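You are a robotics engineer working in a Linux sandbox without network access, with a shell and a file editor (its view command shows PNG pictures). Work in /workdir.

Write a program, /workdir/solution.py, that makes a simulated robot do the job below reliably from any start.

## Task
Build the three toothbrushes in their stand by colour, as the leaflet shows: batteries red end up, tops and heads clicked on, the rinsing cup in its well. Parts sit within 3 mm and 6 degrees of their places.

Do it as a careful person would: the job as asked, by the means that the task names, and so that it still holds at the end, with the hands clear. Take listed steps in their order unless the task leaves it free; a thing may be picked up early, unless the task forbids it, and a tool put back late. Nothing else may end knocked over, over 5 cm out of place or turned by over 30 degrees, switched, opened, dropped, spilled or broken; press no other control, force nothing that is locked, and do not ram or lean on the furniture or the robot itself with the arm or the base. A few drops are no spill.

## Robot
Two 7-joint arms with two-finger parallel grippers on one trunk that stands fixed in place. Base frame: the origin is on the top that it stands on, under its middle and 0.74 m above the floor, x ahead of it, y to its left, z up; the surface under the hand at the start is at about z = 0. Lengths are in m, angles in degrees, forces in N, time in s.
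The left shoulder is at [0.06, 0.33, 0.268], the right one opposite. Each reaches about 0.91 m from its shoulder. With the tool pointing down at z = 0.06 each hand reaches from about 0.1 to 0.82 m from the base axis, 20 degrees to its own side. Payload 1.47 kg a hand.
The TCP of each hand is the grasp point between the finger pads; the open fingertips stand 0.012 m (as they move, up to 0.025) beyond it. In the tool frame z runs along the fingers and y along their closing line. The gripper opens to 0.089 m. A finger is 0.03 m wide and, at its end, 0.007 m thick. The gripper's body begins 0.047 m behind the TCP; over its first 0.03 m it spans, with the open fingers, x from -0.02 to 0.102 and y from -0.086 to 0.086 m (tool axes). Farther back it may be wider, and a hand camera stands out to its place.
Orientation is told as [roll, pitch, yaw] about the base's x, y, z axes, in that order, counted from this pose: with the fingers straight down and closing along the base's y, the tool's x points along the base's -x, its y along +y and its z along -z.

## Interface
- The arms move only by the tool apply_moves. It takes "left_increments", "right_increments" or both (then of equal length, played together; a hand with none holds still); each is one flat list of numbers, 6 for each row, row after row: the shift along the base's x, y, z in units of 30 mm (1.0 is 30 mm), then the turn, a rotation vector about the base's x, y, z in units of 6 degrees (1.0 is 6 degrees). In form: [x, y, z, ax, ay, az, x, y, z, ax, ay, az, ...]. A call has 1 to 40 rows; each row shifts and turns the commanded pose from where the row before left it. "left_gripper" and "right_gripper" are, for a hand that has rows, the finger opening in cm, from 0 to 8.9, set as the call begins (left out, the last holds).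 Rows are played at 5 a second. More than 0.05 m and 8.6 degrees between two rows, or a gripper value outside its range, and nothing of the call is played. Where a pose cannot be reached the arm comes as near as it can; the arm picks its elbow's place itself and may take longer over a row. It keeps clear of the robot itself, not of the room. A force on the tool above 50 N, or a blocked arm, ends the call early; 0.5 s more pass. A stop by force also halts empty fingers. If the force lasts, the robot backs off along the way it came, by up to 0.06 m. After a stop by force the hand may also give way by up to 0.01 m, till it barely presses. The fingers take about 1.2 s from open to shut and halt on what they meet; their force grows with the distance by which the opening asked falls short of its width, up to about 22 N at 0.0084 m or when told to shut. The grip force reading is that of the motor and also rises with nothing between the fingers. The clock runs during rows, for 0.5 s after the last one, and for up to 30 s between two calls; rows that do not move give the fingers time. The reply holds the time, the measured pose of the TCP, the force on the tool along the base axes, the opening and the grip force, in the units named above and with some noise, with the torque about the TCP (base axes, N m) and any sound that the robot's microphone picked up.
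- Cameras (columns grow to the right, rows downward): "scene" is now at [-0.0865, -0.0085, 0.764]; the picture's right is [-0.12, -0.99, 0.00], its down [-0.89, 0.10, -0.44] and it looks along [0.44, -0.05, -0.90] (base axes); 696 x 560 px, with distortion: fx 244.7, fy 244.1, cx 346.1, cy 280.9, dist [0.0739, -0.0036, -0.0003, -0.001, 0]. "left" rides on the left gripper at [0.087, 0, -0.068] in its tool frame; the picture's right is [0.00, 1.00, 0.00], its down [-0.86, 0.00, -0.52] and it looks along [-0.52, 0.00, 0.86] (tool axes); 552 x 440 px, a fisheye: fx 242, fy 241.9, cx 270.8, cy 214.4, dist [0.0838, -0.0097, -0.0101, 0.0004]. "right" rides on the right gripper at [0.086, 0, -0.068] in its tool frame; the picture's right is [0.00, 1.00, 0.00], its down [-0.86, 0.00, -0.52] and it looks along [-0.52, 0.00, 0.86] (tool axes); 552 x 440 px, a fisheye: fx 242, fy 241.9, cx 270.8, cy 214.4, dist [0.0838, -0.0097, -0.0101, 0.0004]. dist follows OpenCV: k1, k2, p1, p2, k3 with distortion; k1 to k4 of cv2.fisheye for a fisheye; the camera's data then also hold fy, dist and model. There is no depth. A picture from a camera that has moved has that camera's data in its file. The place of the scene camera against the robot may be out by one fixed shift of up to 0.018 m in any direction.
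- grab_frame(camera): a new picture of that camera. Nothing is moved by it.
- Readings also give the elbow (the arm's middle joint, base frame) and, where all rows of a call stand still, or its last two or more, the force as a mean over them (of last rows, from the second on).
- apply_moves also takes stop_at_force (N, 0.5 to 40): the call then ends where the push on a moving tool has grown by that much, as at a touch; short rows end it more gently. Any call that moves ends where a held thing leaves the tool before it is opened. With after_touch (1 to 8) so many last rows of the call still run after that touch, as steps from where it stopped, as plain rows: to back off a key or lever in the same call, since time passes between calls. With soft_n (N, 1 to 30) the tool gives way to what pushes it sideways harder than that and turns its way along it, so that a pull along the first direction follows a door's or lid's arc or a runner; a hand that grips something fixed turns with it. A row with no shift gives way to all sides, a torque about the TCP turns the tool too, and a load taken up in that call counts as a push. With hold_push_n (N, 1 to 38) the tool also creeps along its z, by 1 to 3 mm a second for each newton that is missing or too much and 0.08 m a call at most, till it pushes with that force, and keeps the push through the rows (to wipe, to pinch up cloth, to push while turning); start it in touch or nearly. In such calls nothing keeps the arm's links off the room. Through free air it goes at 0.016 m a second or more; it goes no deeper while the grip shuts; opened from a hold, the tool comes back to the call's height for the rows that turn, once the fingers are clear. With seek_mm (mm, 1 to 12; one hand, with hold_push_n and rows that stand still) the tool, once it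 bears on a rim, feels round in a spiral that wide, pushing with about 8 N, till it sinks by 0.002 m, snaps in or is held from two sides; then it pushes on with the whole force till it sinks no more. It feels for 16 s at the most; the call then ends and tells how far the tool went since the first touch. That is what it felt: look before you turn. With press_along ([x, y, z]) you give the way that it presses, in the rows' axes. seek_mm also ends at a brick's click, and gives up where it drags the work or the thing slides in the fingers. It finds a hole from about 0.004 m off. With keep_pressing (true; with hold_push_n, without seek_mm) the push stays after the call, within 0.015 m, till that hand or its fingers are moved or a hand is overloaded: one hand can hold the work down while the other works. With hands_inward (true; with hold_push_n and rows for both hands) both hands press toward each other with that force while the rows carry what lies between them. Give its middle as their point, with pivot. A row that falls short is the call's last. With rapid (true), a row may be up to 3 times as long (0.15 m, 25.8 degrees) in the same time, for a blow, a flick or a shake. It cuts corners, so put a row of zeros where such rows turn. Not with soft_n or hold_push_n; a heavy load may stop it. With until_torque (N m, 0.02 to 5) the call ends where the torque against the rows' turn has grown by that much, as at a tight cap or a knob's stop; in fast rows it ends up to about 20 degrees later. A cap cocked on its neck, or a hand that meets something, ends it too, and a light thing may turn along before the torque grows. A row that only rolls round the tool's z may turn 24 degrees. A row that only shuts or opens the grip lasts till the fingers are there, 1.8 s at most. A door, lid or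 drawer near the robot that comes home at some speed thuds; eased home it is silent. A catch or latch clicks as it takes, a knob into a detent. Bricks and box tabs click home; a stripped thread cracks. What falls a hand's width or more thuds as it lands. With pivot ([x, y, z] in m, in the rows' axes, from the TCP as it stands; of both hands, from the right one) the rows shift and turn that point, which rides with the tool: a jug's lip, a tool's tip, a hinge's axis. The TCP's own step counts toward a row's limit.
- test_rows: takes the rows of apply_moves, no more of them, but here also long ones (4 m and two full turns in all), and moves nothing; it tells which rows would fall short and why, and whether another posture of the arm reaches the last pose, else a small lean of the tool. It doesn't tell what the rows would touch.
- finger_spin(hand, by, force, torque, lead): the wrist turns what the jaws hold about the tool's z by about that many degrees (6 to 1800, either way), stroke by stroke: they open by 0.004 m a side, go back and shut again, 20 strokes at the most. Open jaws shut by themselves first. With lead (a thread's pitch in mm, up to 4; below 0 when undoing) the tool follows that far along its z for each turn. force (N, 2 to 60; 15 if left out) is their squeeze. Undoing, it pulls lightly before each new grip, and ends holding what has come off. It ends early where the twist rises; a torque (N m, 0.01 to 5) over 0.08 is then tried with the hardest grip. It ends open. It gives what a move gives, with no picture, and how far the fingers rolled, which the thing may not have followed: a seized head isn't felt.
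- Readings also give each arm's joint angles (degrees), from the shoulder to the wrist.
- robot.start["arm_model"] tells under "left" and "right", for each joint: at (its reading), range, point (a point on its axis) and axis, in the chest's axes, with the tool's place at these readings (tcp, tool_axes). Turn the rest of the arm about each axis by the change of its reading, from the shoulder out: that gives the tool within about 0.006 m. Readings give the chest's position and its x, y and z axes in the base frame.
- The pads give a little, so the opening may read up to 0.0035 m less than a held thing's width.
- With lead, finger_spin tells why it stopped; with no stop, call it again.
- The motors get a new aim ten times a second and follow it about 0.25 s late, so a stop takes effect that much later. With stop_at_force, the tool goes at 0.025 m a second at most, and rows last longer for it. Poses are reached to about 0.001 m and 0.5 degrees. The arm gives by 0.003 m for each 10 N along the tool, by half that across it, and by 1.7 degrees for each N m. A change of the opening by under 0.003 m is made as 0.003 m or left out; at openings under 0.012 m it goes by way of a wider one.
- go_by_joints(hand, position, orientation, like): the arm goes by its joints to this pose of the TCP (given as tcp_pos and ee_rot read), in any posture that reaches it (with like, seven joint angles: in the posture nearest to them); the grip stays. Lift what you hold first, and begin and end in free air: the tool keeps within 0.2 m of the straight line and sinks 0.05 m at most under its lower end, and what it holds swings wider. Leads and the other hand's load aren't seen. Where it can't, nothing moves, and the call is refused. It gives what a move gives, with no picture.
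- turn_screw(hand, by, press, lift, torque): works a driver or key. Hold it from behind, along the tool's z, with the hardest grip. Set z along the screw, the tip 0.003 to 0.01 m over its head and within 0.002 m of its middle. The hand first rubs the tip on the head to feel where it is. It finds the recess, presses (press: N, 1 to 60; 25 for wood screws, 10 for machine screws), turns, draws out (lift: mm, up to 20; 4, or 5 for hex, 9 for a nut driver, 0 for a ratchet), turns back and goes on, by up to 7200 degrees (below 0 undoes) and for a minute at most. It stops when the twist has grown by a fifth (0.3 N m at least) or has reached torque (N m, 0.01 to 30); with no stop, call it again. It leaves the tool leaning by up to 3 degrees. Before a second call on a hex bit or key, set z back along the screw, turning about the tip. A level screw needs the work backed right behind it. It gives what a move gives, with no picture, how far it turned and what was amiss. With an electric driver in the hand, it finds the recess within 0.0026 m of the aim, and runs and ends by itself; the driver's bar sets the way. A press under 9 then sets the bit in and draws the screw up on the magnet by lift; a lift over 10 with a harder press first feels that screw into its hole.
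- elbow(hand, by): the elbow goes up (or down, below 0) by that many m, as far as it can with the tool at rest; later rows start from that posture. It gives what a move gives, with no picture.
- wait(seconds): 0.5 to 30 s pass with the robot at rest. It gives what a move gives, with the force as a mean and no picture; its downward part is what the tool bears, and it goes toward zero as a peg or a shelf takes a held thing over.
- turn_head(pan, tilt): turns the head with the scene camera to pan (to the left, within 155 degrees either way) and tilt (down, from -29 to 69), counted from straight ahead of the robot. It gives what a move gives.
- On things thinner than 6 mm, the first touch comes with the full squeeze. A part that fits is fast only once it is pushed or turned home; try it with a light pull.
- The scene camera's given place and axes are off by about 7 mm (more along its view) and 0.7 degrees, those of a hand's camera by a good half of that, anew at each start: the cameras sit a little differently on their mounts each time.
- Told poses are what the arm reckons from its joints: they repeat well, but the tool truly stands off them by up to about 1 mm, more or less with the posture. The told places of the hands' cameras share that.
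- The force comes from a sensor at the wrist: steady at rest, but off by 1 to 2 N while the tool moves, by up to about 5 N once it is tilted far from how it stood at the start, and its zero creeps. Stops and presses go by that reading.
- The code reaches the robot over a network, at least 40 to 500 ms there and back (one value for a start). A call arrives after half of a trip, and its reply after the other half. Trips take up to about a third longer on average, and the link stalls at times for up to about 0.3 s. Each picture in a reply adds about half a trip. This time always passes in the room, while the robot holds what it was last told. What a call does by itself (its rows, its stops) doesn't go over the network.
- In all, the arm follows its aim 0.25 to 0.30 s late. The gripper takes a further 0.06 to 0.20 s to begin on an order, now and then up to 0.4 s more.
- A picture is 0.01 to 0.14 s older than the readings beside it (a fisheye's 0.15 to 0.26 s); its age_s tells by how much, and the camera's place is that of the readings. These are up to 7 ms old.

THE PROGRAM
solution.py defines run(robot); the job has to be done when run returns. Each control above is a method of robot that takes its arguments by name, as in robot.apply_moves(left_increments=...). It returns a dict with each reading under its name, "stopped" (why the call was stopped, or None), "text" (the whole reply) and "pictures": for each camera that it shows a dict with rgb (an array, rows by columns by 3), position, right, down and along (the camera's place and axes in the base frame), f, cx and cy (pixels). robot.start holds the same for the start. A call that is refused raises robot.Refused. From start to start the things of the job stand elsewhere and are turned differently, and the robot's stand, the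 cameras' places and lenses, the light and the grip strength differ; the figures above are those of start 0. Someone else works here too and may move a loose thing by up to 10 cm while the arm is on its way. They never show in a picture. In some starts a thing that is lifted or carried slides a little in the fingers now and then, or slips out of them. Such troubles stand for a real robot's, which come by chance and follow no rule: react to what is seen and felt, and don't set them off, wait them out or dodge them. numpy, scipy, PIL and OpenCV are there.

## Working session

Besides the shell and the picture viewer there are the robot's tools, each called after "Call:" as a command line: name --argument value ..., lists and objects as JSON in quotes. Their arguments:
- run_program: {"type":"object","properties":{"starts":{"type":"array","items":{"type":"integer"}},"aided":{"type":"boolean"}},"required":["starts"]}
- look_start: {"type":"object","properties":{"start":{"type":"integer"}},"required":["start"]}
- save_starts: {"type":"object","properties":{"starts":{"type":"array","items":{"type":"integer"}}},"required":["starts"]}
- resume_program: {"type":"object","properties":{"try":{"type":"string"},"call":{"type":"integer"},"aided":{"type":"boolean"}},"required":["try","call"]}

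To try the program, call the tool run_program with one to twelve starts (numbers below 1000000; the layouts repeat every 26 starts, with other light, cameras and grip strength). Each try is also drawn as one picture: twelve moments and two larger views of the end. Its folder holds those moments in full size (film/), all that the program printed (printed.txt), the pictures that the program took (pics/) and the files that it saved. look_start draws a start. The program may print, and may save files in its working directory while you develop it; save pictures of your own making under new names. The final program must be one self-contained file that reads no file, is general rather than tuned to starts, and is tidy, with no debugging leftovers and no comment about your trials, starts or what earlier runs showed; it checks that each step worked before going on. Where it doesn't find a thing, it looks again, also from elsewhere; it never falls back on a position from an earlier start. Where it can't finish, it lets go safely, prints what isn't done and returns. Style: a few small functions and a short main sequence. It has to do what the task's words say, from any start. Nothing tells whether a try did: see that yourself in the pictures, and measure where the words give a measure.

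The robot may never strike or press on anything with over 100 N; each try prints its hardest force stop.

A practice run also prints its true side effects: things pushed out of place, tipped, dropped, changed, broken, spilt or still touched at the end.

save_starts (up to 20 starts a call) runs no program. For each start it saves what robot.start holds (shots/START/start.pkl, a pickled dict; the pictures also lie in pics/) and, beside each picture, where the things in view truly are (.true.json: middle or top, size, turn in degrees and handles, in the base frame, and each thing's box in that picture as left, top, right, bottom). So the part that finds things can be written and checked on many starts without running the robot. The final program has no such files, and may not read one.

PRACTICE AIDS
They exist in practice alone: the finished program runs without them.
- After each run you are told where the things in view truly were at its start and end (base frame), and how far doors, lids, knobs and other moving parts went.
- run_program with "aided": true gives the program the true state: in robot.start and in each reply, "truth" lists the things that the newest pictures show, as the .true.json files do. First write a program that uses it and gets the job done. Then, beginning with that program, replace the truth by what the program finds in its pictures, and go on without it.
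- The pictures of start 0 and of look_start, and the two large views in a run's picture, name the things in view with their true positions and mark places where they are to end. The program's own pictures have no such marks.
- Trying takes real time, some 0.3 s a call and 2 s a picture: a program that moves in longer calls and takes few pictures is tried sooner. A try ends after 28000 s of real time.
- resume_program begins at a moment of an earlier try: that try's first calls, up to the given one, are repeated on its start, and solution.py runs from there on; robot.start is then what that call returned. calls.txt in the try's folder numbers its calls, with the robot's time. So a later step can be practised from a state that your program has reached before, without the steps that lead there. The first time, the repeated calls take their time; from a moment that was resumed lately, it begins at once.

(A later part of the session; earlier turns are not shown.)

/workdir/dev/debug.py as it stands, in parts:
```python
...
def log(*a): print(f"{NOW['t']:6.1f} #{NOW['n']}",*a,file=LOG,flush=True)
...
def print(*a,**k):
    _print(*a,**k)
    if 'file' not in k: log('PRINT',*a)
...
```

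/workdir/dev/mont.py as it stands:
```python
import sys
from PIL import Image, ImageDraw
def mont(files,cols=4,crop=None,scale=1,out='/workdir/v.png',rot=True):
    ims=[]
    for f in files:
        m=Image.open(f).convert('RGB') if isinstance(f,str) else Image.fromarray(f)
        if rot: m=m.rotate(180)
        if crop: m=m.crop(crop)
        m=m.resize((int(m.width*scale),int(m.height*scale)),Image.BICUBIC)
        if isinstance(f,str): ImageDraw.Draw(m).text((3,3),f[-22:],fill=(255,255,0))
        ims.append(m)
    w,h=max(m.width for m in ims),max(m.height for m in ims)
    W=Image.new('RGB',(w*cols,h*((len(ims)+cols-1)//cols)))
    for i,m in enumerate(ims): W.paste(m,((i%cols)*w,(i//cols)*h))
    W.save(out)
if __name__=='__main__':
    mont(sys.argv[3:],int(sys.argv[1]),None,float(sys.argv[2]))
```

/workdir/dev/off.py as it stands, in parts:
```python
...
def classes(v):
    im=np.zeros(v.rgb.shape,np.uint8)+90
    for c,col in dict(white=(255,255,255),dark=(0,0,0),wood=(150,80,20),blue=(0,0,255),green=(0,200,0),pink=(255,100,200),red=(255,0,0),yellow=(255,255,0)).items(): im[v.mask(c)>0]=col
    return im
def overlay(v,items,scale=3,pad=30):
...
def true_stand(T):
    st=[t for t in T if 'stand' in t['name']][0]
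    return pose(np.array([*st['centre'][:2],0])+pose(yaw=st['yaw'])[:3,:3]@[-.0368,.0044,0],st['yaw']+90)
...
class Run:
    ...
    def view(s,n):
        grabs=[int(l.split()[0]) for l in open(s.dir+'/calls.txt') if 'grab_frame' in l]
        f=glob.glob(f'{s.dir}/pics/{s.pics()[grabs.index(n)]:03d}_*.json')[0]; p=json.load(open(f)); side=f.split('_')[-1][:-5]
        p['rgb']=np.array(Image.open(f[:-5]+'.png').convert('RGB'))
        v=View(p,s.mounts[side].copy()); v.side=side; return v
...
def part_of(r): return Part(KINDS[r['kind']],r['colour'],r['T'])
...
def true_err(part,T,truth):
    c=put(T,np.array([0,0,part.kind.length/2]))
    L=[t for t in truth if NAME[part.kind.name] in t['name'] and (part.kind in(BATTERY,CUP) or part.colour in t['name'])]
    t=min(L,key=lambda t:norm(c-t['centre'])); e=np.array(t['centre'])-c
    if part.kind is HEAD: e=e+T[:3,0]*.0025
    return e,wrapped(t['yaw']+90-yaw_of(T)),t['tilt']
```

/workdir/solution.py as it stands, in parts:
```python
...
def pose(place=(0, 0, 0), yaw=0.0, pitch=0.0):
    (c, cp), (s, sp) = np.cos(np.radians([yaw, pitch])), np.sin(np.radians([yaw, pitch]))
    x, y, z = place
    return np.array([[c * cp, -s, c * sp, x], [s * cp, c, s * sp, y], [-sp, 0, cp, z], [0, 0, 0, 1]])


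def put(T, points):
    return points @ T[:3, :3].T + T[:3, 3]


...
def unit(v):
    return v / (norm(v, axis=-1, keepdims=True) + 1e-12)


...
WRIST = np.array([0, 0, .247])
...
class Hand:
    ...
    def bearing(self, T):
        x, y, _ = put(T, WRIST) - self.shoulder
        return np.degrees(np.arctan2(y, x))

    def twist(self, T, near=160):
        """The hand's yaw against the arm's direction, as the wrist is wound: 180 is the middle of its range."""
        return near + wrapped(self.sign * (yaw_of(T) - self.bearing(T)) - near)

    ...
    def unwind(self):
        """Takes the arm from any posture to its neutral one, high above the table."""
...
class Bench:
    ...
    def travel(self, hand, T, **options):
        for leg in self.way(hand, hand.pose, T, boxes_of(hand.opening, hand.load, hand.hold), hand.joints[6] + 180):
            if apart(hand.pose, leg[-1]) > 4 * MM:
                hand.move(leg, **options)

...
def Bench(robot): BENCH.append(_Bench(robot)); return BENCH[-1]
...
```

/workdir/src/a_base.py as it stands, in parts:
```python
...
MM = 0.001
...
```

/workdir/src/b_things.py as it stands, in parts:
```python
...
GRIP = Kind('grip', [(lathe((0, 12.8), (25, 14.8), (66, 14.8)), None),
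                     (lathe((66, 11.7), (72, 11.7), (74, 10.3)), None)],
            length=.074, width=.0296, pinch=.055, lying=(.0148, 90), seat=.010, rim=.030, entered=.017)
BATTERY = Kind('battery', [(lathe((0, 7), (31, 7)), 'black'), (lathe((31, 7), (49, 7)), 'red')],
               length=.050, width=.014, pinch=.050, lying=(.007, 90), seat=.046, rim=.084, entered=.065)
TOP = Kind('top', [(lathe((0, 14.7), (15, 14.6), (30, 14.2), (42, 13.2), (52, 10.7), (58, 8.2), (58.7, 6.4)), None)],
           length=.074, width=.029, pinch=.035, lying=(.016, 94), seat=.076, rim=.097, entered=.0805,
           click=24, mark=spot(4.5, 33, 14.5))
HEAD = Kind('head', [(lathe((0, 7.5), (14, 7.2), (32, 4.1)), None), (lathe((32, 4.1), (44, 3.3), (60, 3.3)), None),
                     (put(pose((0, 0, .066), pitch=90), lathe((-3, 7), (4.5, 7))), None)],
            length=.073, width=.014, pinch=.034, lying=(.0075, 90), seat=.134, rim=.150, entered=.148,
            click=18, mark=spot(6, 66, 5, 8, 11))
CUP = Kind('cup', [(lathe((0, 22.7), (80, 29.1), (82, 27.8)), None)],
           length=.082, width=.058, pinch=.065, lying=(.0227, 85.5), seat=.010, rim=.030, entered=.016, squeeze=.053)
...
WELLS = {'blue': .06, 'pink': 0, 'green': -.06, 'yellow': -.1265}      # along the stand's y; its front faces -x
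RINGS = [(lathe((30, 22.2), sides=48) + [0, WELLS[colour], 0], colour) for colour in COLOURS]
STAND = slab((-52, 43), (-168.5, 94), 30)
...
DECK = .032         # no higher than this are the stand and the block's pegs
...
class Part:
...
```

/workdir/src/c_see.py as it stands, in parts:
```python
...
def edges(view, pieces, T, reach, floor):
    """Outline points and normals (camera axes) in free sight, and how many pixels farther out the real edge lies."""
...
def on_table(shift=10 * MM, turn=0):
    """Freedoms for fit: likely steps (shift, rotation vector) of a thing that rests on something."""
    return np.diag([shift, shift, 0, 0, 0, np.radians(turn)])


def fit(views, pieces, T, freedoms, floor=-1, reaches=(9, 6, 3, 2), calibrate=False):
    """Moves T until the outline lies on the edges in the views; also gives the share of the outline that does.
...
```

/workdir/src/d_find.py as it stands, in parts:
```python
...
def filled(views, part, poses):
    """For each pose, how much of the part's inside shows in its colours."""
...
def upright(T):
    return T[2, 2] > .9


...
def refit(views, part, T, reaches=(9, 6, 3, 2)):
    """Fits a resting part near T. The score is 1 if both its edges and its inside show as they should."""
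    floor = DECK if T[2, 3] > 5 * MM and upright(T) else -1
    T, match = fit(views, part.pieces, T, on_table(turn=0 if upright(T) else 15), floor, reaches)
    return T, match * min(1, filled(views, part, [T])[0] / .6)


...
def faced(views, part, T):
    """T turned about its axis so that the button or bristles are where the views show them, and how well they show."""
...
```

```bash
cd /workdir; cat > lg.sh <<'E'
#!/bin/bash
# lg.sh run start pattern
sed -e 's/ (red end up)//; s/true-est/e/; s/clicked/c/; s/^ *[0-9.]* #/#/; s/  */ /g' runs/$1_start$2/log.txt | grep -v 'eased\|test:' | cut -c1-${W:-150}
E
chmod +x lg.sh; ./lg.sh 014 1 | sed -n '/blue top left/,$p' | grep -v 'seen.*top.*tilt 94'
```

```text
#235 PLAN blue top left cost 3.4 from (28.3 27.3 2.8) tw 211 p -0 to (36.0 32.4 2.7) tw 271 p -0
#244 held grasped o 29.9 e (-2.0 0.7 0.6) tilt 94 in hand (1.8 -1.2 0.6)
#249 held set o 29.9 e (-1.6 -0.3 0.8) tilt 95 in hand (0.3 -1.6 0.8)
#255 PLAN blue top left cost 3.9 from (36.0 31.6 3.1) tw 120 p -40 to (35.1 37.5 3.3) tw 71 p 54
#264 held grasped o 29.6 e (-0.7 1.2 0.6) tilt 94 in hand (1.3 0.8 -0.3)
#269 held set o 29.6 e (-0.8 -1.8 -0.2) tilt 1 dyaw -6 in hand (-0.5 1.5 -1.0)
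#275 PLAN blue top left cost 0.2 from (36.0 36.0 4.5) tw 204 p -0 to (23.7 2.4 12.1) tw 71 p -0
#279 seen blue top 0.87 (362.6 356.6 0.0) e (-2.6 1.4 0.0) tilt 0 dyaw -6
#284 held grasped o 29.6 e (-1.7 -0.6 -0.0) tilt 0 dyaw -6 in hand (1.7 -0.3 -0.0)
#289 held over o 29.6 e (0.4 1.0 -0.5) tilt 0 dyaw -6 in hand (0.6 1.0 -0.5)
#289 seen blue grip 0.46 (236.7 22.0 10.0) e (-1.7 2.0 0.0) tilt 0
#292 lowered foot (237.3 22.2 77.6) Fz 1.2 o 29.6 c False
#293 txt: heard: snap
#293 pressed foot (238.0 21.6 76.4) Fz 23.6 o 29.6 c True
#299 seen blue top 0.77 (237.1 22.3 75.3) e (-2.1 1.7 0.7) tilt 0 dyaw -5 face -4.5 0.57
#302 PLAN pink top left cost 4.2 from (32.4 11.7 3.2) tw 213 p -35 to (28.9 17.5 3.1) tw 55 p 59
#311 held grasped o 29.9 e (-1.6 1.1 0.6) tilt 94 in hand (1.5 -1.3 -0.4)
#316 held set o 29.9 e (-0.6 -0.2 -0.1) tilt 2 dyaw 0 in hand (-0.1 0.4 -0.4)
#322 PLAN pink top left cost 1.9 from (28.0 16.0 4.5) tw 218 p -0 to (24.8 -3.4 12.1) tw 104 p -0
#326 seen pink top 0.86 (281.1 157.8 0.0) e (-1.1 2.2 0.0) tilt 0 dyaw 0
#331 held grasped o 29.6 e (-1.1 1.2 -0.0) tilt 0 dyaw 1 in hand (1.1 -1.2 -0.0)
#337 held over o 29.9 e (0.5 1.8 -0.2) tilt 0 dyaw 0 in hand (1.5 1.0 -0.2)
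#337 seen pink grip 0.54 (249.2 -35.5 10.0) e (-1.2 2.5 0.0) tilt 0
#340 lowered foot (248.5 -36.0 77.5) Fz 1.1 o 29.9 c False
#341 txt: heard: snap
#341 pressed foot (248.5 -37.6 75.7) Fz 23.3 o 29.9 c True
#348 seen pink top 0.73 (248.9 -36.2 76.9) e (-0.9 2.2 -0.9) tilt 0 dyaw -5 face -6.2 0.59
#351 PLAN green top left cost 3.8 from (43.1 20.7 2.9) tw 89 p 55 to (42.6 19.2 3.7) tw 73 p -39
#360 held grasped o 29.9 e (-1.6 0.9 0.6) tilt 94 in hand (0.2 1.4 1.3)
#365 held set o 29.9 e (0.1 0.7 1.3) tilt 0 dyaw -1 in hand (1.1 0.6 0.8)
#371 PLAN green top right cost 2.5 from (44.0 19.7 4.4) tw 139 p 20 to (26.3 -9.5 12.0) tw 55 p 20
#375 seen green top 0.73 (441.1 201.1 0.0) e (-1.1 -0.1 0.0) tilt 0 dyaw -1
#380 held grasped o 29.9 e (-0.3 -0.1 0.0) tilt 0 dyaw -1 in hand (0.1 -0.3 0.0)
#385 held over o 29.9 e (-0.1 -0.3 0.1) tilt 0 dyaw -1 in hand (0.0 -0.3 0.1)
#385 seen green grip 0.19 (259.8 -94.0 10.0) e (-0.8 -0.0 0.0) tilt 0
#385 PRINT the green grip is not where it was; looking again
#391 held set o 29.6 e (-0.5 0.3 0.4) tilt 0 dyaw 1 in hand (-0.6 0.1 0.2)
#427 PLAN green top right cost 1.7 from (36.1 7.8 4.5) tw 75 p -0 to (26.1 -9.4 12.1) tw 69 p -0
#431 seen green top 0.93 (360.6 79.7 0.0) e (-0.6 0.3 0.0) tilt 0 dyaw 2
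#436 held grasped o 29.6 e (-1.5 0.5 -0.0) tilt 0 dyaw 2 in hand (-1.6 -0.0 -0.0)
#442 held over o 29.6 e (-1.0 0.8 0.8) tilt 0 dyaw 2 in hand (-1.2 0.5 0.8)
#442 seen green grip 0.34 (259.5 -93.8 10.0) e (-0.5 -0.2 0.0) tilt 0
#449 lowered foot (259.9 -94.6 77.1) Fz 1.8 o 29.6 c False
#450 txt: heard: snap
#450 pressed foot (260.9 -92.6 75.7) Fz 23.6 o 29.6 c True
#457 seen green top 0.75 (259.9 -94.4 74.6) e (-1.9 0.4 1.4) tilt 0 dyaw 4 face 3.5 0.61
#460 PLAN blue head right cost 7.5 from (44.6 -31.0 6.2) tw 186 p -0 to (23.8 2.4 17.8) tw 232 p -0
#464 seen blue head 0.72 (447.8 -309.8 18.0) e (-1.3 0.7 -0.5) tilt 0 dyaw -0
#469 held grasped o 13.3 e (-1.3 -0.2 0.5) tilt 0 dyaw -0 in hand (1.3 0.2 0.5)
#474 held over o 13.3 e (-1.3 0.1 -0.3) tilt 0 dyaw -0 in hand (1.2 -0.4 -0.3)
#474 seen blue top 0.33 (237.3 24.1 76.0) e (-2.3 -0.1 0.0) tilt 0 dyaw -5
#477 lowered foot (237.2 24.7 144.8) Fz -0.1 o 13.3 c False
#478 txt: heard: snap
#478 pressed foot (240.3 28.3 133.6) Fz 18.7 o 13.3 c True
#486 seen blue head 0.66 (235.7 24.6 131.9) e (0.8 0.9 2.6) tilt 0 dyaw 0 face 143.6 0.18
#489 PLAN pink head right cost 3.9 from (44.4 -35.9 6.2) tw 178 p -0 to (24.9 -3.5 17.8) tw 226 p -0
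#493 seen pink head 0.84 (444.4 -360.6 18.0) e (0.1 0.5 -0.5) tilt 0 dyaw -0
#498 held grasped o 13.6 e (0.1 -0.6 0.5) tilt 1 dyaw -0 in hand (-0.1 0.6 0.5)
#503 held over o 13.6 e (-0.1 0.0 -0.7) tilt 0 dyaw 0 in hand (0.1 -0.0 -0.7)
#503 seen pink top 0.71 (249.1 -34.7 76.0) e (-1.1 0.7 0.0) tilt 0 dyaw -5
#510 lowered foot (249.3 -34.3 144.8) Fz 0.1 o 13.3 c False
#511 txt: heard: snap
#511 pressed foot (251.1 -32.0 133.9) Fz 17.3 o 13.6 c True
#519 seen pink head 0.73 (246.9 -35.2 131.3) e (1.6 1.7 3.2) tilt 0 dyaw 0 face -134.0 0.14
#522 PLAN green head right cost 4.8 from (44.9 -26.0 6.2) tw 13 p -0 to (26.1 -9.4 17.8) tw 39 p -0
#526 seen green head 0.59 (446.6 -260.7 18.0) e (1.9 0.5 -0.5) tilt 0 dyaw -0
#531 held grasped o 13.6 e (1.8 -0.0 0.5) tilt 0 dyaw -0 in hand (1.8 0.0 0.5)
#536 held over o 13.6 e (2.6 0.7 -0.2) tilt 1 dyaw -0 in hand (2.7 0.2 -0.2)
#536 seen green top 0.66 (259.5 -94.2 76.0) e (-1.5 0.2 0.0) tilt 0 dyaw 4
#539 lowered foot (259.8 -94.3 144.7) Fz 0.3 o 13.6 c False
#540 txt: heard: snap
#540 pressed foot (262.0 -91.5 134.0) Fz 17.4 o 13.6 c True
#548 seen green head 0.47 (260.3 -93.6 130.9) e (0.1 0.0 3.6) tilt 1 dyaw 0 face -7.9 0.42
#551 PLAN yellow cup right cost 0.7 from (29.2 -47.5 7.4) tw 251 p -20 to (27.5 -16.2 8.4) tw 250 p -20
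#555 seen yellow cup 0.59 (294.3 -473.1 0.0) e (-1.3 1.1 0.0) tilt 0
#560 held grasped o 57.1 e (1.1 -0.1 -0.0) tilt 0 in hand (0.4 -1.0 -0.1)
#566 held over o 57.1 e (-0.3 0.8 0.0) tilt 0 in hand (0.8 -0.3 -0.3)
#566 stand box 0.39 (-2.7 1.9) 1.1 rings 0.50 (-1.4 0.8) 0.7
#569 lowered foot (271.6 -159.2 9.9) Fz 2.2 o 56.8 c False
#573 seen yellow cup 0.66 (271.0 -158.7 8.1) e (1.0 -1.3 1.9) tilt 0
#575 PRINT not done: []
#575 cpu 37
```

```bash
cd /workdir; ./lg.sh 014 3 | sed -n '/PLAN blue top/,$p' | head -40 | tail -28;  cd dev; cat > t9.py <<'E'
from off import *
ims=[]
for n in ('014_start1','014_start2','014_start3'):
  R=Run(n); k=0
  for a,r in zip(R.rec,R.rec[1:]):
    if a['tag']=='over' and a['kind']=='top' and k<3:
        v=R.view(r['pic']); p=part_of(r); k+=1
        P,N,o=edges(v,p.pieces,r['T'],.002,DECK); print(r['pic'],len(o),np.isfinite(o).sum(),(abs(o)<1.3).sum(),filled([v],p,[r['T']]))
        ims.append(overlay(v,[(p.pieces,r['T']),(part_of(a).pieces,a['T'])],scale=2,pad=90))
mont(ims,5)
E
python3 t9.py
```

```text
#290 seen blue grip 0.27 (272.3 -24.2 10.0) e (-2.3 -1.8 0.0) tilt 0
#293 lowered foot (272.2 -24.4 92.1) Fz 0.7 o 28.8 c False
#294 txt: the left tool went since the first touch: [-0.0023, 0.0006, -0.0092] | stopped in row 8 (left hand): it sank and bears again, or is held fro
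#294 sought foot (269.8 -25.1 82.6) Fz 0.9 o 28.8 c False
#294 PRINT the blue top does not go in; looking again
#299 held set o 28.8 e (2.5 0.5 -5.5) tilt 1 dyaw -5 in hand (-2.5 0.3 -5.5)
#336 PLAN blue top left cost 0.2 from (36.4 36.1 4.5) tw 150 p -0 to (27.1 -2.4 12.1) tw 238 p -0
#340 seen blue top 0.70 (363.7 361.1 0.0) e (-1.7 -1.1 0.0) tilt 0 dyaw 18
#345 held grasped o 30.1 e (-0.8 0.5 -0.0) tilt 0 dyaw 18 in hand (1.0 -0.1 -0.0)
#350 held over o 29.1 e (-1.4 -0.7 -3.8) tilt 0 dyaw 14 in hand (1.4 0.8 -3.8)
#350 seen blue grip 0.11 (272.6 -24.7 10.0) e (-2.6 -1.3 0.0) tilt 0
#350 PRINT the blue grip is not where it was; looking again
#355 held set o 29.1 e (-1.3 0.3 -3.8) tilt 1 dyaw -1 in hand (1.3 -0.2 -3.8)
#362 posture left [0.1649, 0.6071, 0.299] [105. -92. -35. 127. -52. 132. -84.]
#392 PLAN blue top left cost 0.2 from (36.2 36.2 4.5) tw 150 p -0 to (27.1 -2.5 12.1) tw 238 p -0
#394 posture left [0.04, 0.627, 0.281] [ 76. -91. -70. 152. -73. 100. 26.]
#396 seen blue top 0.70 (361.4 361.1 0.0) e (-1.4 -1.1 0.0) tilt 0 dyaw 37
#401 held grasped o 30.1 e (-1.5 0.8 0.0) tilt 0 dyaw 37 in hand (1.7 -0.1 0.0)
#406 held over o 29.5 e (-1.7 0.1 -2.4) tilt 0 dyaw 40 in hand (1.7 -0.1 -2.4)
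#406 seen blue grip 0.11 (272.4 -24.2 10.0) e (-2.4 -1.8 0.0) tilt 0
#406 PRINT the blue grip is not where it was; looking again
#411 held set o 29.5 e (-1.4 -0.4 -2.2) tilt 0 dyaw 4 in hand (1.4 0.4 -2.2)
#432 parked left [ 90. -100. -29. 123. -56. 145. 16.]
#447 txt: the right forearm leant on something, up to 56 N | hardest press of base, trunk or arm so far: 55 N | stops so far: 1 | stopped in row 7 (ri
#448 txt: hardest press of base, trunk or arm so far: 55 N | stops so far: 1
#449 txt: hardest press of base, trunk or arm so far: 55 N | stops so far: 1
#450 txt: hardest press of base, trunk or arm so far: 55 N | stops so far: 1
#451 txt: hardest press of base, trunk or arm so far: 55 N | stops so far: 1
289 67 42 40 [0.48]
337 79 55 46 [1.]
385 52 13 12 [0.5]
274 66 15 9 [0.67]
330 63 21 17 [0.56]
386 79 8 8 [0.44]
290 67 24 24 [0.47]
350 76 11 11 [0.48]
406 75 12 10 [0.5]
```

View /workdir/v.png

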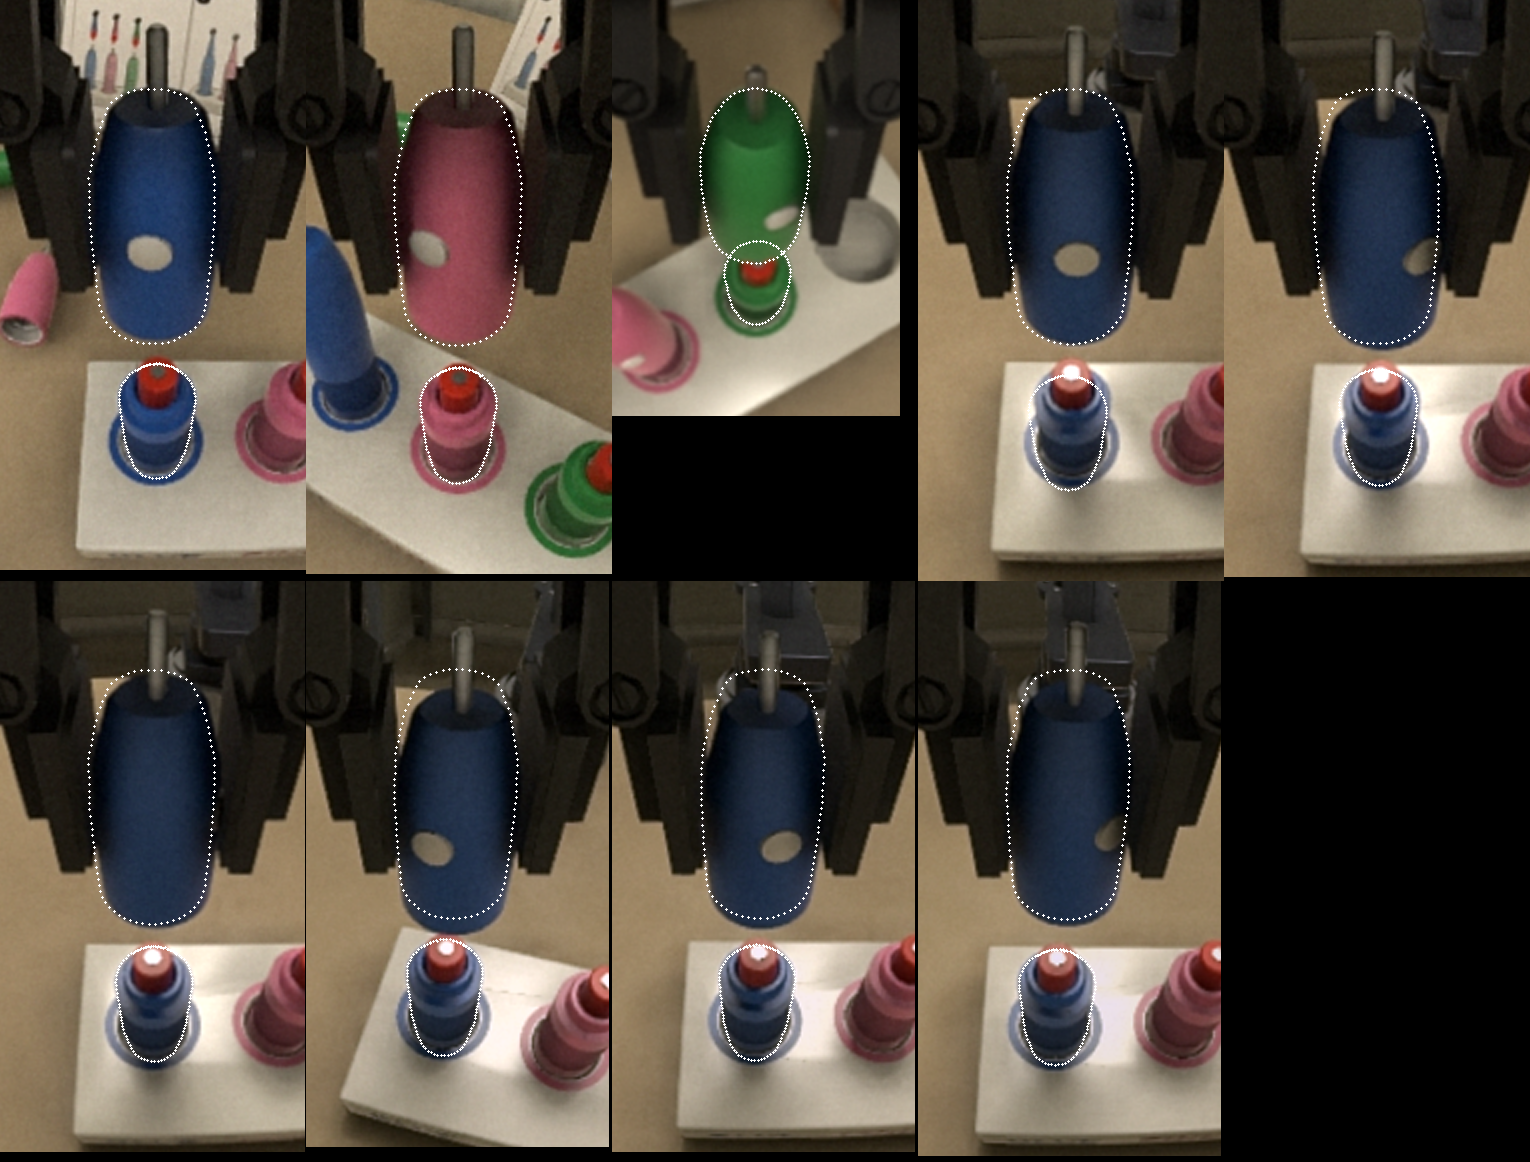

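```bash
cd /workdir; grep -h 'leant\|posture\|parked' runs/014_start*/log.txt | cut -c1-330; sed -n '440,448p' runs/014_start3/calls.txt; ls runs/014_start3/film; for s in 1 2 3 7; do echo; echo $s; grep 'held' runs/014_start$s/log.txt | awk '{print $4, $NF}' | tr -d ')' | awk '{printf "%s%s ", substr($1,1,1), $2}'; done
```

```text
 890.4 #470    posture right [0.107, -0.6179, 0.3259] [ 92. -86. -41. 132. -50. 121. -92.]
 616.2 #362    posture left [0.1649, 0.6071, 0.299] [105. -92. -35. 127. -52. 132. -84.]
 673.4 #394    posture left [0.04, 0.627, 0.281] [ 76. -91. -70. 152. -73. 100.  26.]
 735.4 #432   parked left [  90. -100.  -29.  123.  -56.  145.   16.]
 760.1 #447    txt: the right forearm leant on something, up to 56 N | hardest press of base, trunk or arm so far: 55 N | stops so far: 1 | stopped in row 7 (right hand): the arm was blocked (forearm on something outside); the commanded pose is now t
 779.0 #455    posture left [0.0441, 0.6269, 0.272] [ 77. -93. -70. 152. -74. 102.  91.]
440 750.7 s apply_moves
441 751.8 s wait
442 752.0 s grab_frame
443 755.0 s apply_moves
444 756.1 s wait
445 756.2 s grab_frame
446 757.2 s apply_moves
447 760.1 s apply_moves
448 761.2 s apply_moves
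00_0s.png
01_38s.png
02_62s.png
03_102s.png
04_145s.png
05_183s.png
06_258s.png
07_318s.png
08_444s.png
09_616s.png
10_690s.png
11_796s.png

1
g-0.0 o-0.1 g-0.0 o-0.2 g0.0 o-0.1 tone g0.5 o0.5 g0.0 o0.4 g-0.1 o-0.2 g0.6 s0.8 g-0.3 s-1.0 g-0.0 o-0.5 g-0.4 s-0.4 g-0.0 o-0.2 g1.3 s0.8 g0.0 o0.1 s0.2 g-0.0 o0.8 g0.5 o-0.3 g0.5 o-0.7 g0.5 o-0.2 g-0.1 o-0.3 
2
g-0.0 o0.5 g0.6 o-1.4 g0.2 o-0.5 g-0.0 o0.2 g0.0 o0.4 g0.0 o0.7 g1.3 s1.4 g0.0 o-0.0 s-0.9 g0.0 o-0.6 s-7.3 g0.0 o0.5 s-0.0 g0.0 o-2.4 s-2.4 g0.0 o-0.0 
3
g-0.0 o0.2 g0.0 o-0.1 tone g-0.7 o-0.7 tone g0.0 o0.3 g0.0 o0.7 g0.5 o0.5 g0.6 s0.3 g-0.6 s-0.5 g0.0 o-1.5 tone s-5.5 g-0.0 o-3.8 s-3.8 g0.0 o-2.4 s-2.2 g0.0 o-0.8 
7
g-0.3 o0.1 g-0.0 o0.5 tone g0.3 o-0.5 tone g0.1 o0.7 g-0.1 o-0.5 g1.0 o0.7 tone g0.4 s-1.0 g0.0 o-0.8 g0.0 o0.0 g0.0 o-0.3 g0.4 o-0.7 g0.5 o-0.7 g0.5 o-1.1 g-0.0 o0.3 
```

```bash
cd /workdir; cat src/*.py > solution.py; cat >> solution.py <<'E'
def DEBUG_parked(h): pass
def run(robot):
    b=Bench(robot); h=b.hands[0]; R={}
    rd=h.read
    def read(r): R['r']=r; return rd(r)
    h.read=read
    def show(tag):
        e=np.array(R['r']['left_elbow']); a=unit(put(h.pose,WRIST)[:2]-h.shoulder[:2]); d=e[:2]-h.shoulder[:2]
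        print(tag,f"t{R['r']['t']:.0f} tw{h.twist(h.pose):.0f} side {a[0]*d[1]-a[1]*d[0]:.2f} z {e[2]:.2f}",np.round(h.joints).astype(int))
    h.unwind(); show('unwound')
    for tw in (120,80,60,45,30,15,60,180,260,290,310,325,260,180):
        b.travel(h,pose((.40,.33,.2),tw)); show('tw')
    h.read(robot.elbow(hand='left',by=.2)); show('elbow')
    for x,y in ((.3,.5),(.36,.0),(.3,.33),(.6,.33),(.3,-.1),(.3,.5),(.36,.0),(.3,.5)):
        T=pose((x,y,.2)); b.travel(h,pose((x,y,.2),h.bearing(T)+170)); show(f'{x},{y}')
    h.read(robot.elbow(hand='left',by=.2)); show('elbow')
    for tw,p in ((90,50),(90,-50),(270,50),(270,-50),(180,-40),(180,0)):
        b.travel(h,pose((.42,.33,.15),tw,p)); show(f'p{p}')
    b.travel(h,pose((.40,.33,.2),20)); show('tw')
    h.read(robot.elbow(hand='left',by=.2)); show('elbow')
    b.travel(h,pose((.40,.33,.2),120)); show('tw')
    h.read(robot.elbow(hand='left',by=.2)); show('elbow')
E
```

```text
(no output)
```

Call:
run_program --starts '[0]' --aided true

```text
start 0: the program ran to its end; ended at 127 s after 40 calls; force stops 0; side effects: none; picture: runs/015_start0/film.png
truly, at the start (base frame, m): toothbrush stand middle [0.217, 0.034, 0.015], turned -28.0 degrees; rinsing cup middle [0.231, -0.31, 0.041], turned 156.0 degrees; blue brush grip middle [0.46, 0.051, 0.037], turned 73.0 degrees; battery middle [0.287, -0.246, 0.025], turned -157.0 degrees; pink brush grip middle [0.343, 0.182, 0.037], turned 94.0 degrees; battery middle [0.354, -0.301, 0.025], turned 146.0 degrees; green brush grip middle [0.393, 0.086, 0.037], turned 117.0 degrees; battery middle [0.543, -0.172, 0.025], turned 138.0 degrees; blue motor top middle [0.285, 0.333, 0.014], turned -86.0 degrees; blue brush head middle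 [0.4, -0.176, 0.054], turned -89.0 degrees; pink motor top middle [0.457, 0.188, 0.014], turned -146.0 degrees; pink brush head middle [0.4, -0.226, 0.054], turned -89.0 degrees; green motor top middle [0.382, 0.363, 0.014], turned 50.0 degrees; green brush head middle [0.399, -0.126, 0.054], turned -89.0 degrees; parts block middle [0.373, -0.177, 0.016], turned -89.0 degrees; leaflet middle [0.653, 0.074, 0.133], turned -89.0 degrees
truly, at the end (base frame, m): toothbrush stand middle [0.217, 0.034, 0.015], turned -28.0 degrees; rinsing cup middle [0.231, -0.31, 0.041], turned 156.0 degrees; blue brush grip middle [0.46, 0.051, 0.037], turned 73.0 degrees; battery middle [0.287, -0.246, 0.025], turned -157.0 degrees; pink brush grip middle [0.343, 0.182, 0.037], turned 94.0 degrees; battery middle [0.354, -0.301, 0.025], turned 146.0 degrees; green brush grip middle [0.393, 0.086, 0.037], turned 117.0 degrees; battery middle [0.543, -0.172, 0.025], turned 138.0 degrees; blue motor top middle [0.285, 0.333, 0.014], turned -86.0 degrees; blue brush head middle [0.4, -0.176, 0.054], turned -89.0 degrees; pink motor top middle [0.457, 0.188, 0.014], turned -146.0 degrees; pink brush head middle [0.4, -0.226, 0.054], turned -89.0 degrees; green motor top middle [0.382, 0.363, 0.014], turned 50.0 degrees; green brush head middle [0.399, -0.126, 0.054], turned -89.0 degrees; parts block middle [0.373, -0.177, 0.016], turned -89.0 degrees; leaflet middle [0.653, 0.074, 0.133], turned -89.0 degrees
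unwound t8 tw176 side -0.01 z 0.54 [  4 -34   1 124   1  89  -5]
tw t12 tw120 side 0.03 z 0.56 [ 13 -24 -12 144  -6  59 -55]
tw t15 tw80 side 0.04 z 0.55 [ 20 -25 -19 145  -9  59 -93]
tw t16 tw60 side 0.05 z 0.55 [  23  -25  -22  144  -10   60 -111]
tw t18 tw45 side 0.06 z 0.55 [  26  -26  -24  145  -12   60 -125]
tw t19 tw30 side 0.06 z 0.55 [  29  -27  -27  144  -14   60 -139]
tw t21 tw15 side 0.07 z 0.55 [  32  -27  -29  144  -15   61 -152]
tw t23 tw60 side 0.05 z 0.55 [  23  -26  -21  145  -10   60 -111]
tw t27 tw179 side 0.00 z 0.56 [  2 -23  -2 144  -1  59   0]
tw t30 tw260 side -0.02 z 0.56 [-12 -24  11 145   5  59  76]
tw t32 tw290 side -0.04 z 0.56 [-17 -24  16 144   7  59 104]
tw t34 tw310 side -0.04 z 0.56 [-20 -25  19 144   9  60 122]
tw t35 tw325 side -0.05 z 0.55 [-23 -26  21 145  11  60 136]
tw t38 tw260 side -0.02 z 0.56 [-12 -24  11 145   5  59  76]
tw t41 tw180 side 0.00 z 0.56 [  2 -23  -2 144  -1  59   1]
elbow t42 tw180 side 0.00 z 0.56 [  2 -23  -2 144  -1  59   1]
0.3,0.5 t45 tw170 side 0.05 z 0.54 [-17 -35 -16 152 -10  63  -1]
0.36,0.0 t49 tw170 side -0.00 z 0.56 [ 28  -3  19 125   1  58 -11]
0.3,0.33 t53 tw170 side 0.02 z 0.50 [  4 -48  -4 160  -3  68  -8]
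0.6,0.33 t56 tw170 side -0.01 z 0.54 [  4  15  -5 103   1  63 -11]
0.3,-0.1 t60 tw170 side 0.01 z 0.55 [ 36   6  26 115  -3  60  -7]
0.3,0.5 t66 tw169 side 0.06 z 0.53 [-15 -36 -19 152 -12  63   0]
0.36,0.0 t70 tw170 side -0.00 z 0.56 [ 29  -3  19 124   0  58 -10]
0.3,0.5 t75 tw170 side 0.06 z 0.53 [-15 -36 -19 152 -12  63   0]
elbow t76 tw170 side 0.02 z 0.54 [-28 -34  -7 152  -4  62  -6]
p50 t83 tw63 side -0.01 z 0.56 [   5    2  -30  137   46   75 -142]
p-50 t90 tw117 side 0.00 z 0.56 [ 17   2   8 136 -46  75 -39]
p50 t98 tw297 side 0.01 z 0.56 [  6   2  20 136 -46  75 142]
p-50 t105 tw242 side -0.01 z 0.56 [ -9   2 -17 136  46  75  38]
p-40 t111 tw180 side 0.00 z 0.53 [  0  18   0 109   0  94   0]
p0 t114 tw180 side 0.00 z 0.57 [  0 -15   0 146   0  49   0]
tw t121 tw19 side 0.06 z 0.55 [  28  -26  -26  145  -13   60 -150]
elbow t122 tw20 side 0.03 z 0.56 [  12  -24  -12  145   -5   59 -156]
tw t126 tw120 side -0.01 z 0.56 [ -5 -23   5 144   2  59 -62]
elbow t127 tw120 side -0.01 z 0.56 [ -5 -23   5 144   2  59 -62]
```

```bash
cd /workdir/dev; cat > t10.py <<'E'
from off import *
import collections
E=collections.defaultdict(list)
for n in sys.argv[1:]:
  R=Run(n); stand=R.stand; ref=None
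  for r in R.rec:
    if r['tag'] not in('grasped','over','set'): continue
    v=R.view(r['pic']); p=part_of(r); H=r['hand']
    fr=np.zeros((3,6)); fr[0,2]=5*MM; fr[1,:3]=H[:3,1]*2*MM; fr[2,:3]=np.cross(H[:3,1],[0,0,1])*.5*MM
    T,sc=fit([v],p.pieces,r['T'],fr,reaches=(9,5,3,2))
    e,dy,_=true_err(p,r['T'],r['truth']); dz=(T-r['T'])[2,3]
    if r['tag']=='grasped': ref=dz; e0=e[2]; continue
    E['abs'+p.kind.name].append((dz-e[2])*1e3); E['dif'+p.kind.name].append((dz-ref-e[2])*1e3); E['sc'+p.kind.name].append(sc)
    if p.kind is TOP and upright(T): F,fs=faced([v],p,T); E['yaw'].append(true_err(p,F,r['truth'])[1]); E['yawsc'].append(fs)
    if r['tag']!='over': continue
    ks=[GRIP,BATTERY,TOP,HEAD]; below=ks[:ks.index(p.kind)] if p.kind is not CUP else []
    S,s1=fit([v],[(STAND,'white')],stand,on_table(turn=3))
    w=np.array([0,WELLS[p.colour],0])
    if below:
        b=Part(TOP if p.kind is HEAD else GRIP,p.colour); B=stand@pose(w+[0,0,b.kind.seat]); true=B[:3,3]+true_err(b,B,r['truth'])[0]
    else:
        try: true=put(true_stand(r['truth']),w)
        except IndexError: continue
    S2,s2=fit([v],RINGS,S,on_table(2*MM,turn=.5),reaches=(4,3,2))
    pieces=[(P-w,c) for P,c in RINGS if c==p.colour]+[(P+[0,0,k.seat],c) for k in below for P,c in Part(k,p.colour).pieces if c!='black' and not(k is BATTERY and p.kind is HEAD)]
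    res=dict(A=put(S,w),B=put(S2,w))
    s3=0
    if pieces: C,s3=fit([v],pieces,S@pose(w),on_table(1.5*MM),reaches=(4,3,2),floor=.029); res['C']=C[:3,3]
    if below: res['D']=refit([v],b,S@pose(w+[0,0,b.kind.seat]),reaches=(5,3,2,2))[0][:3,3]
    for k,x in res.items(): E[k+p.kind.name].append(norm((true-x-e)[:2])*1e3)
    E['s1'+p.kind.name].append(s1);E['s3'+p.kind.name].append(s3)
for k in sorted(E): print(k,np.round(E[k],1 if k[0] not in 's' else 2), 'rms %.1f'%np.sqrt(np.mean(np.square(E[k]))))
E
python3 t10.py 012 014_start1 014_start2 014_start3 014_start7
```

```text
Abattery [5.  2.7 1.8 4.8 1.4 0.8 2.4 2.2 0.9 1.7 0.5 2.5 6.2 6.4 3.3] rms 3.4
Acup [3.  1.1] rms 2.3
Agrip [5.7 1.1 1.1 6.1 2.7 1.7 2.8 3.  0.1 5.4 2.  2.  1.9 2.8 1.1] rms 3.2
Ahead [4.6 4.7 8.3 2.9 4.5 4.2] rms 5.1
Atop [4.2 1.3 5.5 3.4 0.6 2.7 5.3 4.4 4.1 4.5 4.6 3.  5.3 5.8 6.  1.3 2.4 2. ] rms 4.0
Bbattery [0.7 1.7 1.5 1.9 2.1 1.1 2.2 1.5 1.5 2.2 1.5 2.3 1.5 1.7 3.3] rms 1.9
Bcup [2.5 0.6] rms 1.8
Bgrip [0.4 1.2 1.5 1.  1.7 1.  2.3 2.7 0.6 1.1 2.5 2.6 2.  2.  1.3] rms 1.7
Bhead [0.8 0.8 4.7 0.9 0.9 0.4] rms 2.1
Btop [1.3 0.9 2.5 1.9 0.5 1.6 1.4 1.8 1.3 0.9 1.6 3.3 6.3 1.4 7.3 1.5 1.  0.5] rms 2.7
Cbattery [1.1 1.7 1.6 1.9 2.  1.  2.3 1.3 1.2 1.9 2.1 2.2 1.3 1.9 3.2] rms 1.9
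Cgrip [0.4 1.1 1.5 1.1 1.8 1.  2.3 2.8 0.6 1.1 2.5 2.8 1.8 2.1 1.2] rms 1.8
Chead [4.2 1.  4.6 1.  1.1 0.1] rms 2.6
Ctop [1.6 1.1 2.4 1.8 0.4 1.5 6.3 6.9 5.3 8.6 6.1 2.6 5.8 9.2 6.8 1.4 1.  0.3] rms 4.8
Dbattery [1.2 1.8 1.7 1.8 2.1 1.2 2.2 1.3 1.  1.8 2.6 2.1 0.9 1.9 3.2] rms 1.9
Dhead [1.1 1.3 4.2 1.3 1.3 0.5] rms 2.0
Dtop [ 1.9  2.2  2.3  1.8  0.8  1.1 17.5 15.9 20.  20.4 20.8  3.2 20.8 19.8 20.5  1.1  2.4  0.1] rms 13.1
absbattery [-1.5  0.5 -1.7 -1.8 -1.4  0.9 -2.9 -7.9 -2.1 -1.9 -6.7 -2.1 -5.2 -1.3  0.4] rms 3.4
abscup [-0.8 -1.1] rms 0.9
absgrip [ 0.2  0.5 -0.  -0.4  0.5  0.3 -0.4 -0.1 -0.1 -1.   0.8 -0.4 -3.4 -0.1  1. ] rms 1.0
abshead [-2.5 -2.2  3.  -2.8 -0.1 -0.5] rms 2.2
abstop [ 2.1  1.7  1.4  3.2 -0.3  1.   0.8  1.4  1.1  0.4 -0.1  0.7  0.3 -0.7  1.6 -0.3 -1.2 -0.6 -0.7 -1.2  0.  -0.3 -0.7 -0.2  1.4  0.2 -1.9 -2.1 -0.4 -0.2 -0.1 -0.3 -0.9  2.5  1.3  0.4 -0.1] rms 1.2
difbattery [-0.4  1.  -1.3  0.3 -1.   1.9 -1.3 -1.4  0.1 -1.6 -5.5  0.  -2.2  1.4  0.2] rms 1.9
difcup [-0.9 -0.3] rms 0.6
difgrip [ 0.2  1.6  0.9 -0.6  0.9  1.  -0.4 -0.   0.2 -0.8  1.9 -0.2 -2.9  0.   0.6] rms 1.1
difhead [0.  0.9 4.2 0.7 2.6 2.3] rms 2.3
diftop [-0.5  0.9  1.3  2.1 -0.4 -0.2  0.8  2.5  1.2 -0.   0.2  0.6  0.2 -0.5  0.9  0.7 -0.2 -0.3 -0.4 -0.6  0.6  0.1 -0.3  0.2  0.8  1.2 -2.4 -2.5 -0.   0.2  0.3  0.2 -0.4  2.6  2.3  0.6  0.2] rms 1.1
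s1battery [0.53 0.74 0.99 0.34 0.93 0.57 0.99 0.99 0.95 0.97 0.97 0.98 0.61 0.85 0.95] rms 0.8
s1cup [0.36 0.84] rms 0.6
s1grip [0.62 0.98 0.91 0.62 0.81 0.88 0.68 0.96 0.95 0.66 0.97 0.97 0.98 0.8  0.94] rms 0.9
s1head [0.66 0.66 0.65 0.66 0.66 0.64] rms 0.7
s1top [0.58 0.99 0.59 0.62 0.94 0.64 0.62 0.62 0.63 0.62 0.63 0.65 0.63 0.61 0.62 0.94 0.63 0.7 ] rms 0.7
s3battery [0.98 0.98 1.   1.   0.99 0.98 0.99 1.   0.97 0.99 0.94 0.89 0.98 0.8  0.91] rms 1.0
s3cup [0 0] rms 0.0
s3grip [0.75 0.77 0.77 0.73 0.78 0.79 0.76 0.79 0.9  0.76 0.79 0.99 1.   0.74 0.97] rms 0.8
s3head [0.15 0.71 0.97 0.85 0.96 0.96] rms 0.8
s3top [0.94 0.93 0.93 0.98 0.77 0.88 0.12 0.06 0.06 0.11 0.07 0.14 0.12 0.13 0.1  0.79 0.99 0.86] rms 0.6
scbattery [0.88 0.78 0.61 0.8  0.49 0.77 0.74 0.46 0.63 0.9  0.61 0.55 0.62 0.87 0.5 ] rms 0.7
sccup [0.71 0.51] rms 0.6
scgrip [0.69 0.74 0.73 0.68 0.76 0.8  0.76 0.72 0.75 0.74 0.78 0.75 0.66 0.66 0.76] rms 0.7
schead [0.61 0.74 0.5  0.72 0.8  0.78] rms 0.7
sctop [0.69 0.63 0.8  0.6  0.84 0.71 0.75 0.74 0.48 0.76 0.7  0.71 0.74 0.71 0.75 0.82 0.83 0.78 0.78 0.83 0.69 0.82 0.78 0.78 0.68 0.73 0.66 0.8  0.85 0.78 0.77 0.79 0.82 0.52 0.81 0.65 0.78] rms 0.7
yaw [-107.6    1.  -119.9   -7.9 -106.3    0.6  -57.2   -1.2 -161.3    2.5    2.5    3.2 -104.9    0.6    0.2    4.4    6.9   12.5   13.8  165.4  159.7   62.9  -99.2   -1.    -0.8    0.9   -0.3    7.1    5.5   -0.6  -96.6
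   -3.1   -4.2    3. ] rms 67.3
yawsc [0.2 0.5 0.1 0.  0.3 0.5 0.  0.4 0.  0.5 0.5 0.5 0.3 0.4 0.3 0.2 0.2 0.1 0.  0.  0.  0.  0.  0.3 0.3 0.3 0.3 0.2 0.2 0.3 0.2 0.6 0.5 0.3] rms 0.3
```

```bash
cd /workdir/dev; cat > t9.py <<'E'
from off import *
ims=[]
for n,pics in (('014_start1',(289,474)),('014_start2',(274,)),('014_start3',(350,))):
  R=Run(n)
  for k in pics:
    v=R.view(k); S=R.stand
    it=[([(STAND,'white')],S),(RINGS,S)]
    a=overlay(v,it,scale=2,pad=10); v.rgb=classes(v)/255.; ims+=[a,overlay(v,it,scale=2,pad=10)]
mont(ims,2,scale=.85)
E
python3 t9.py
```

```text
(no output)
```

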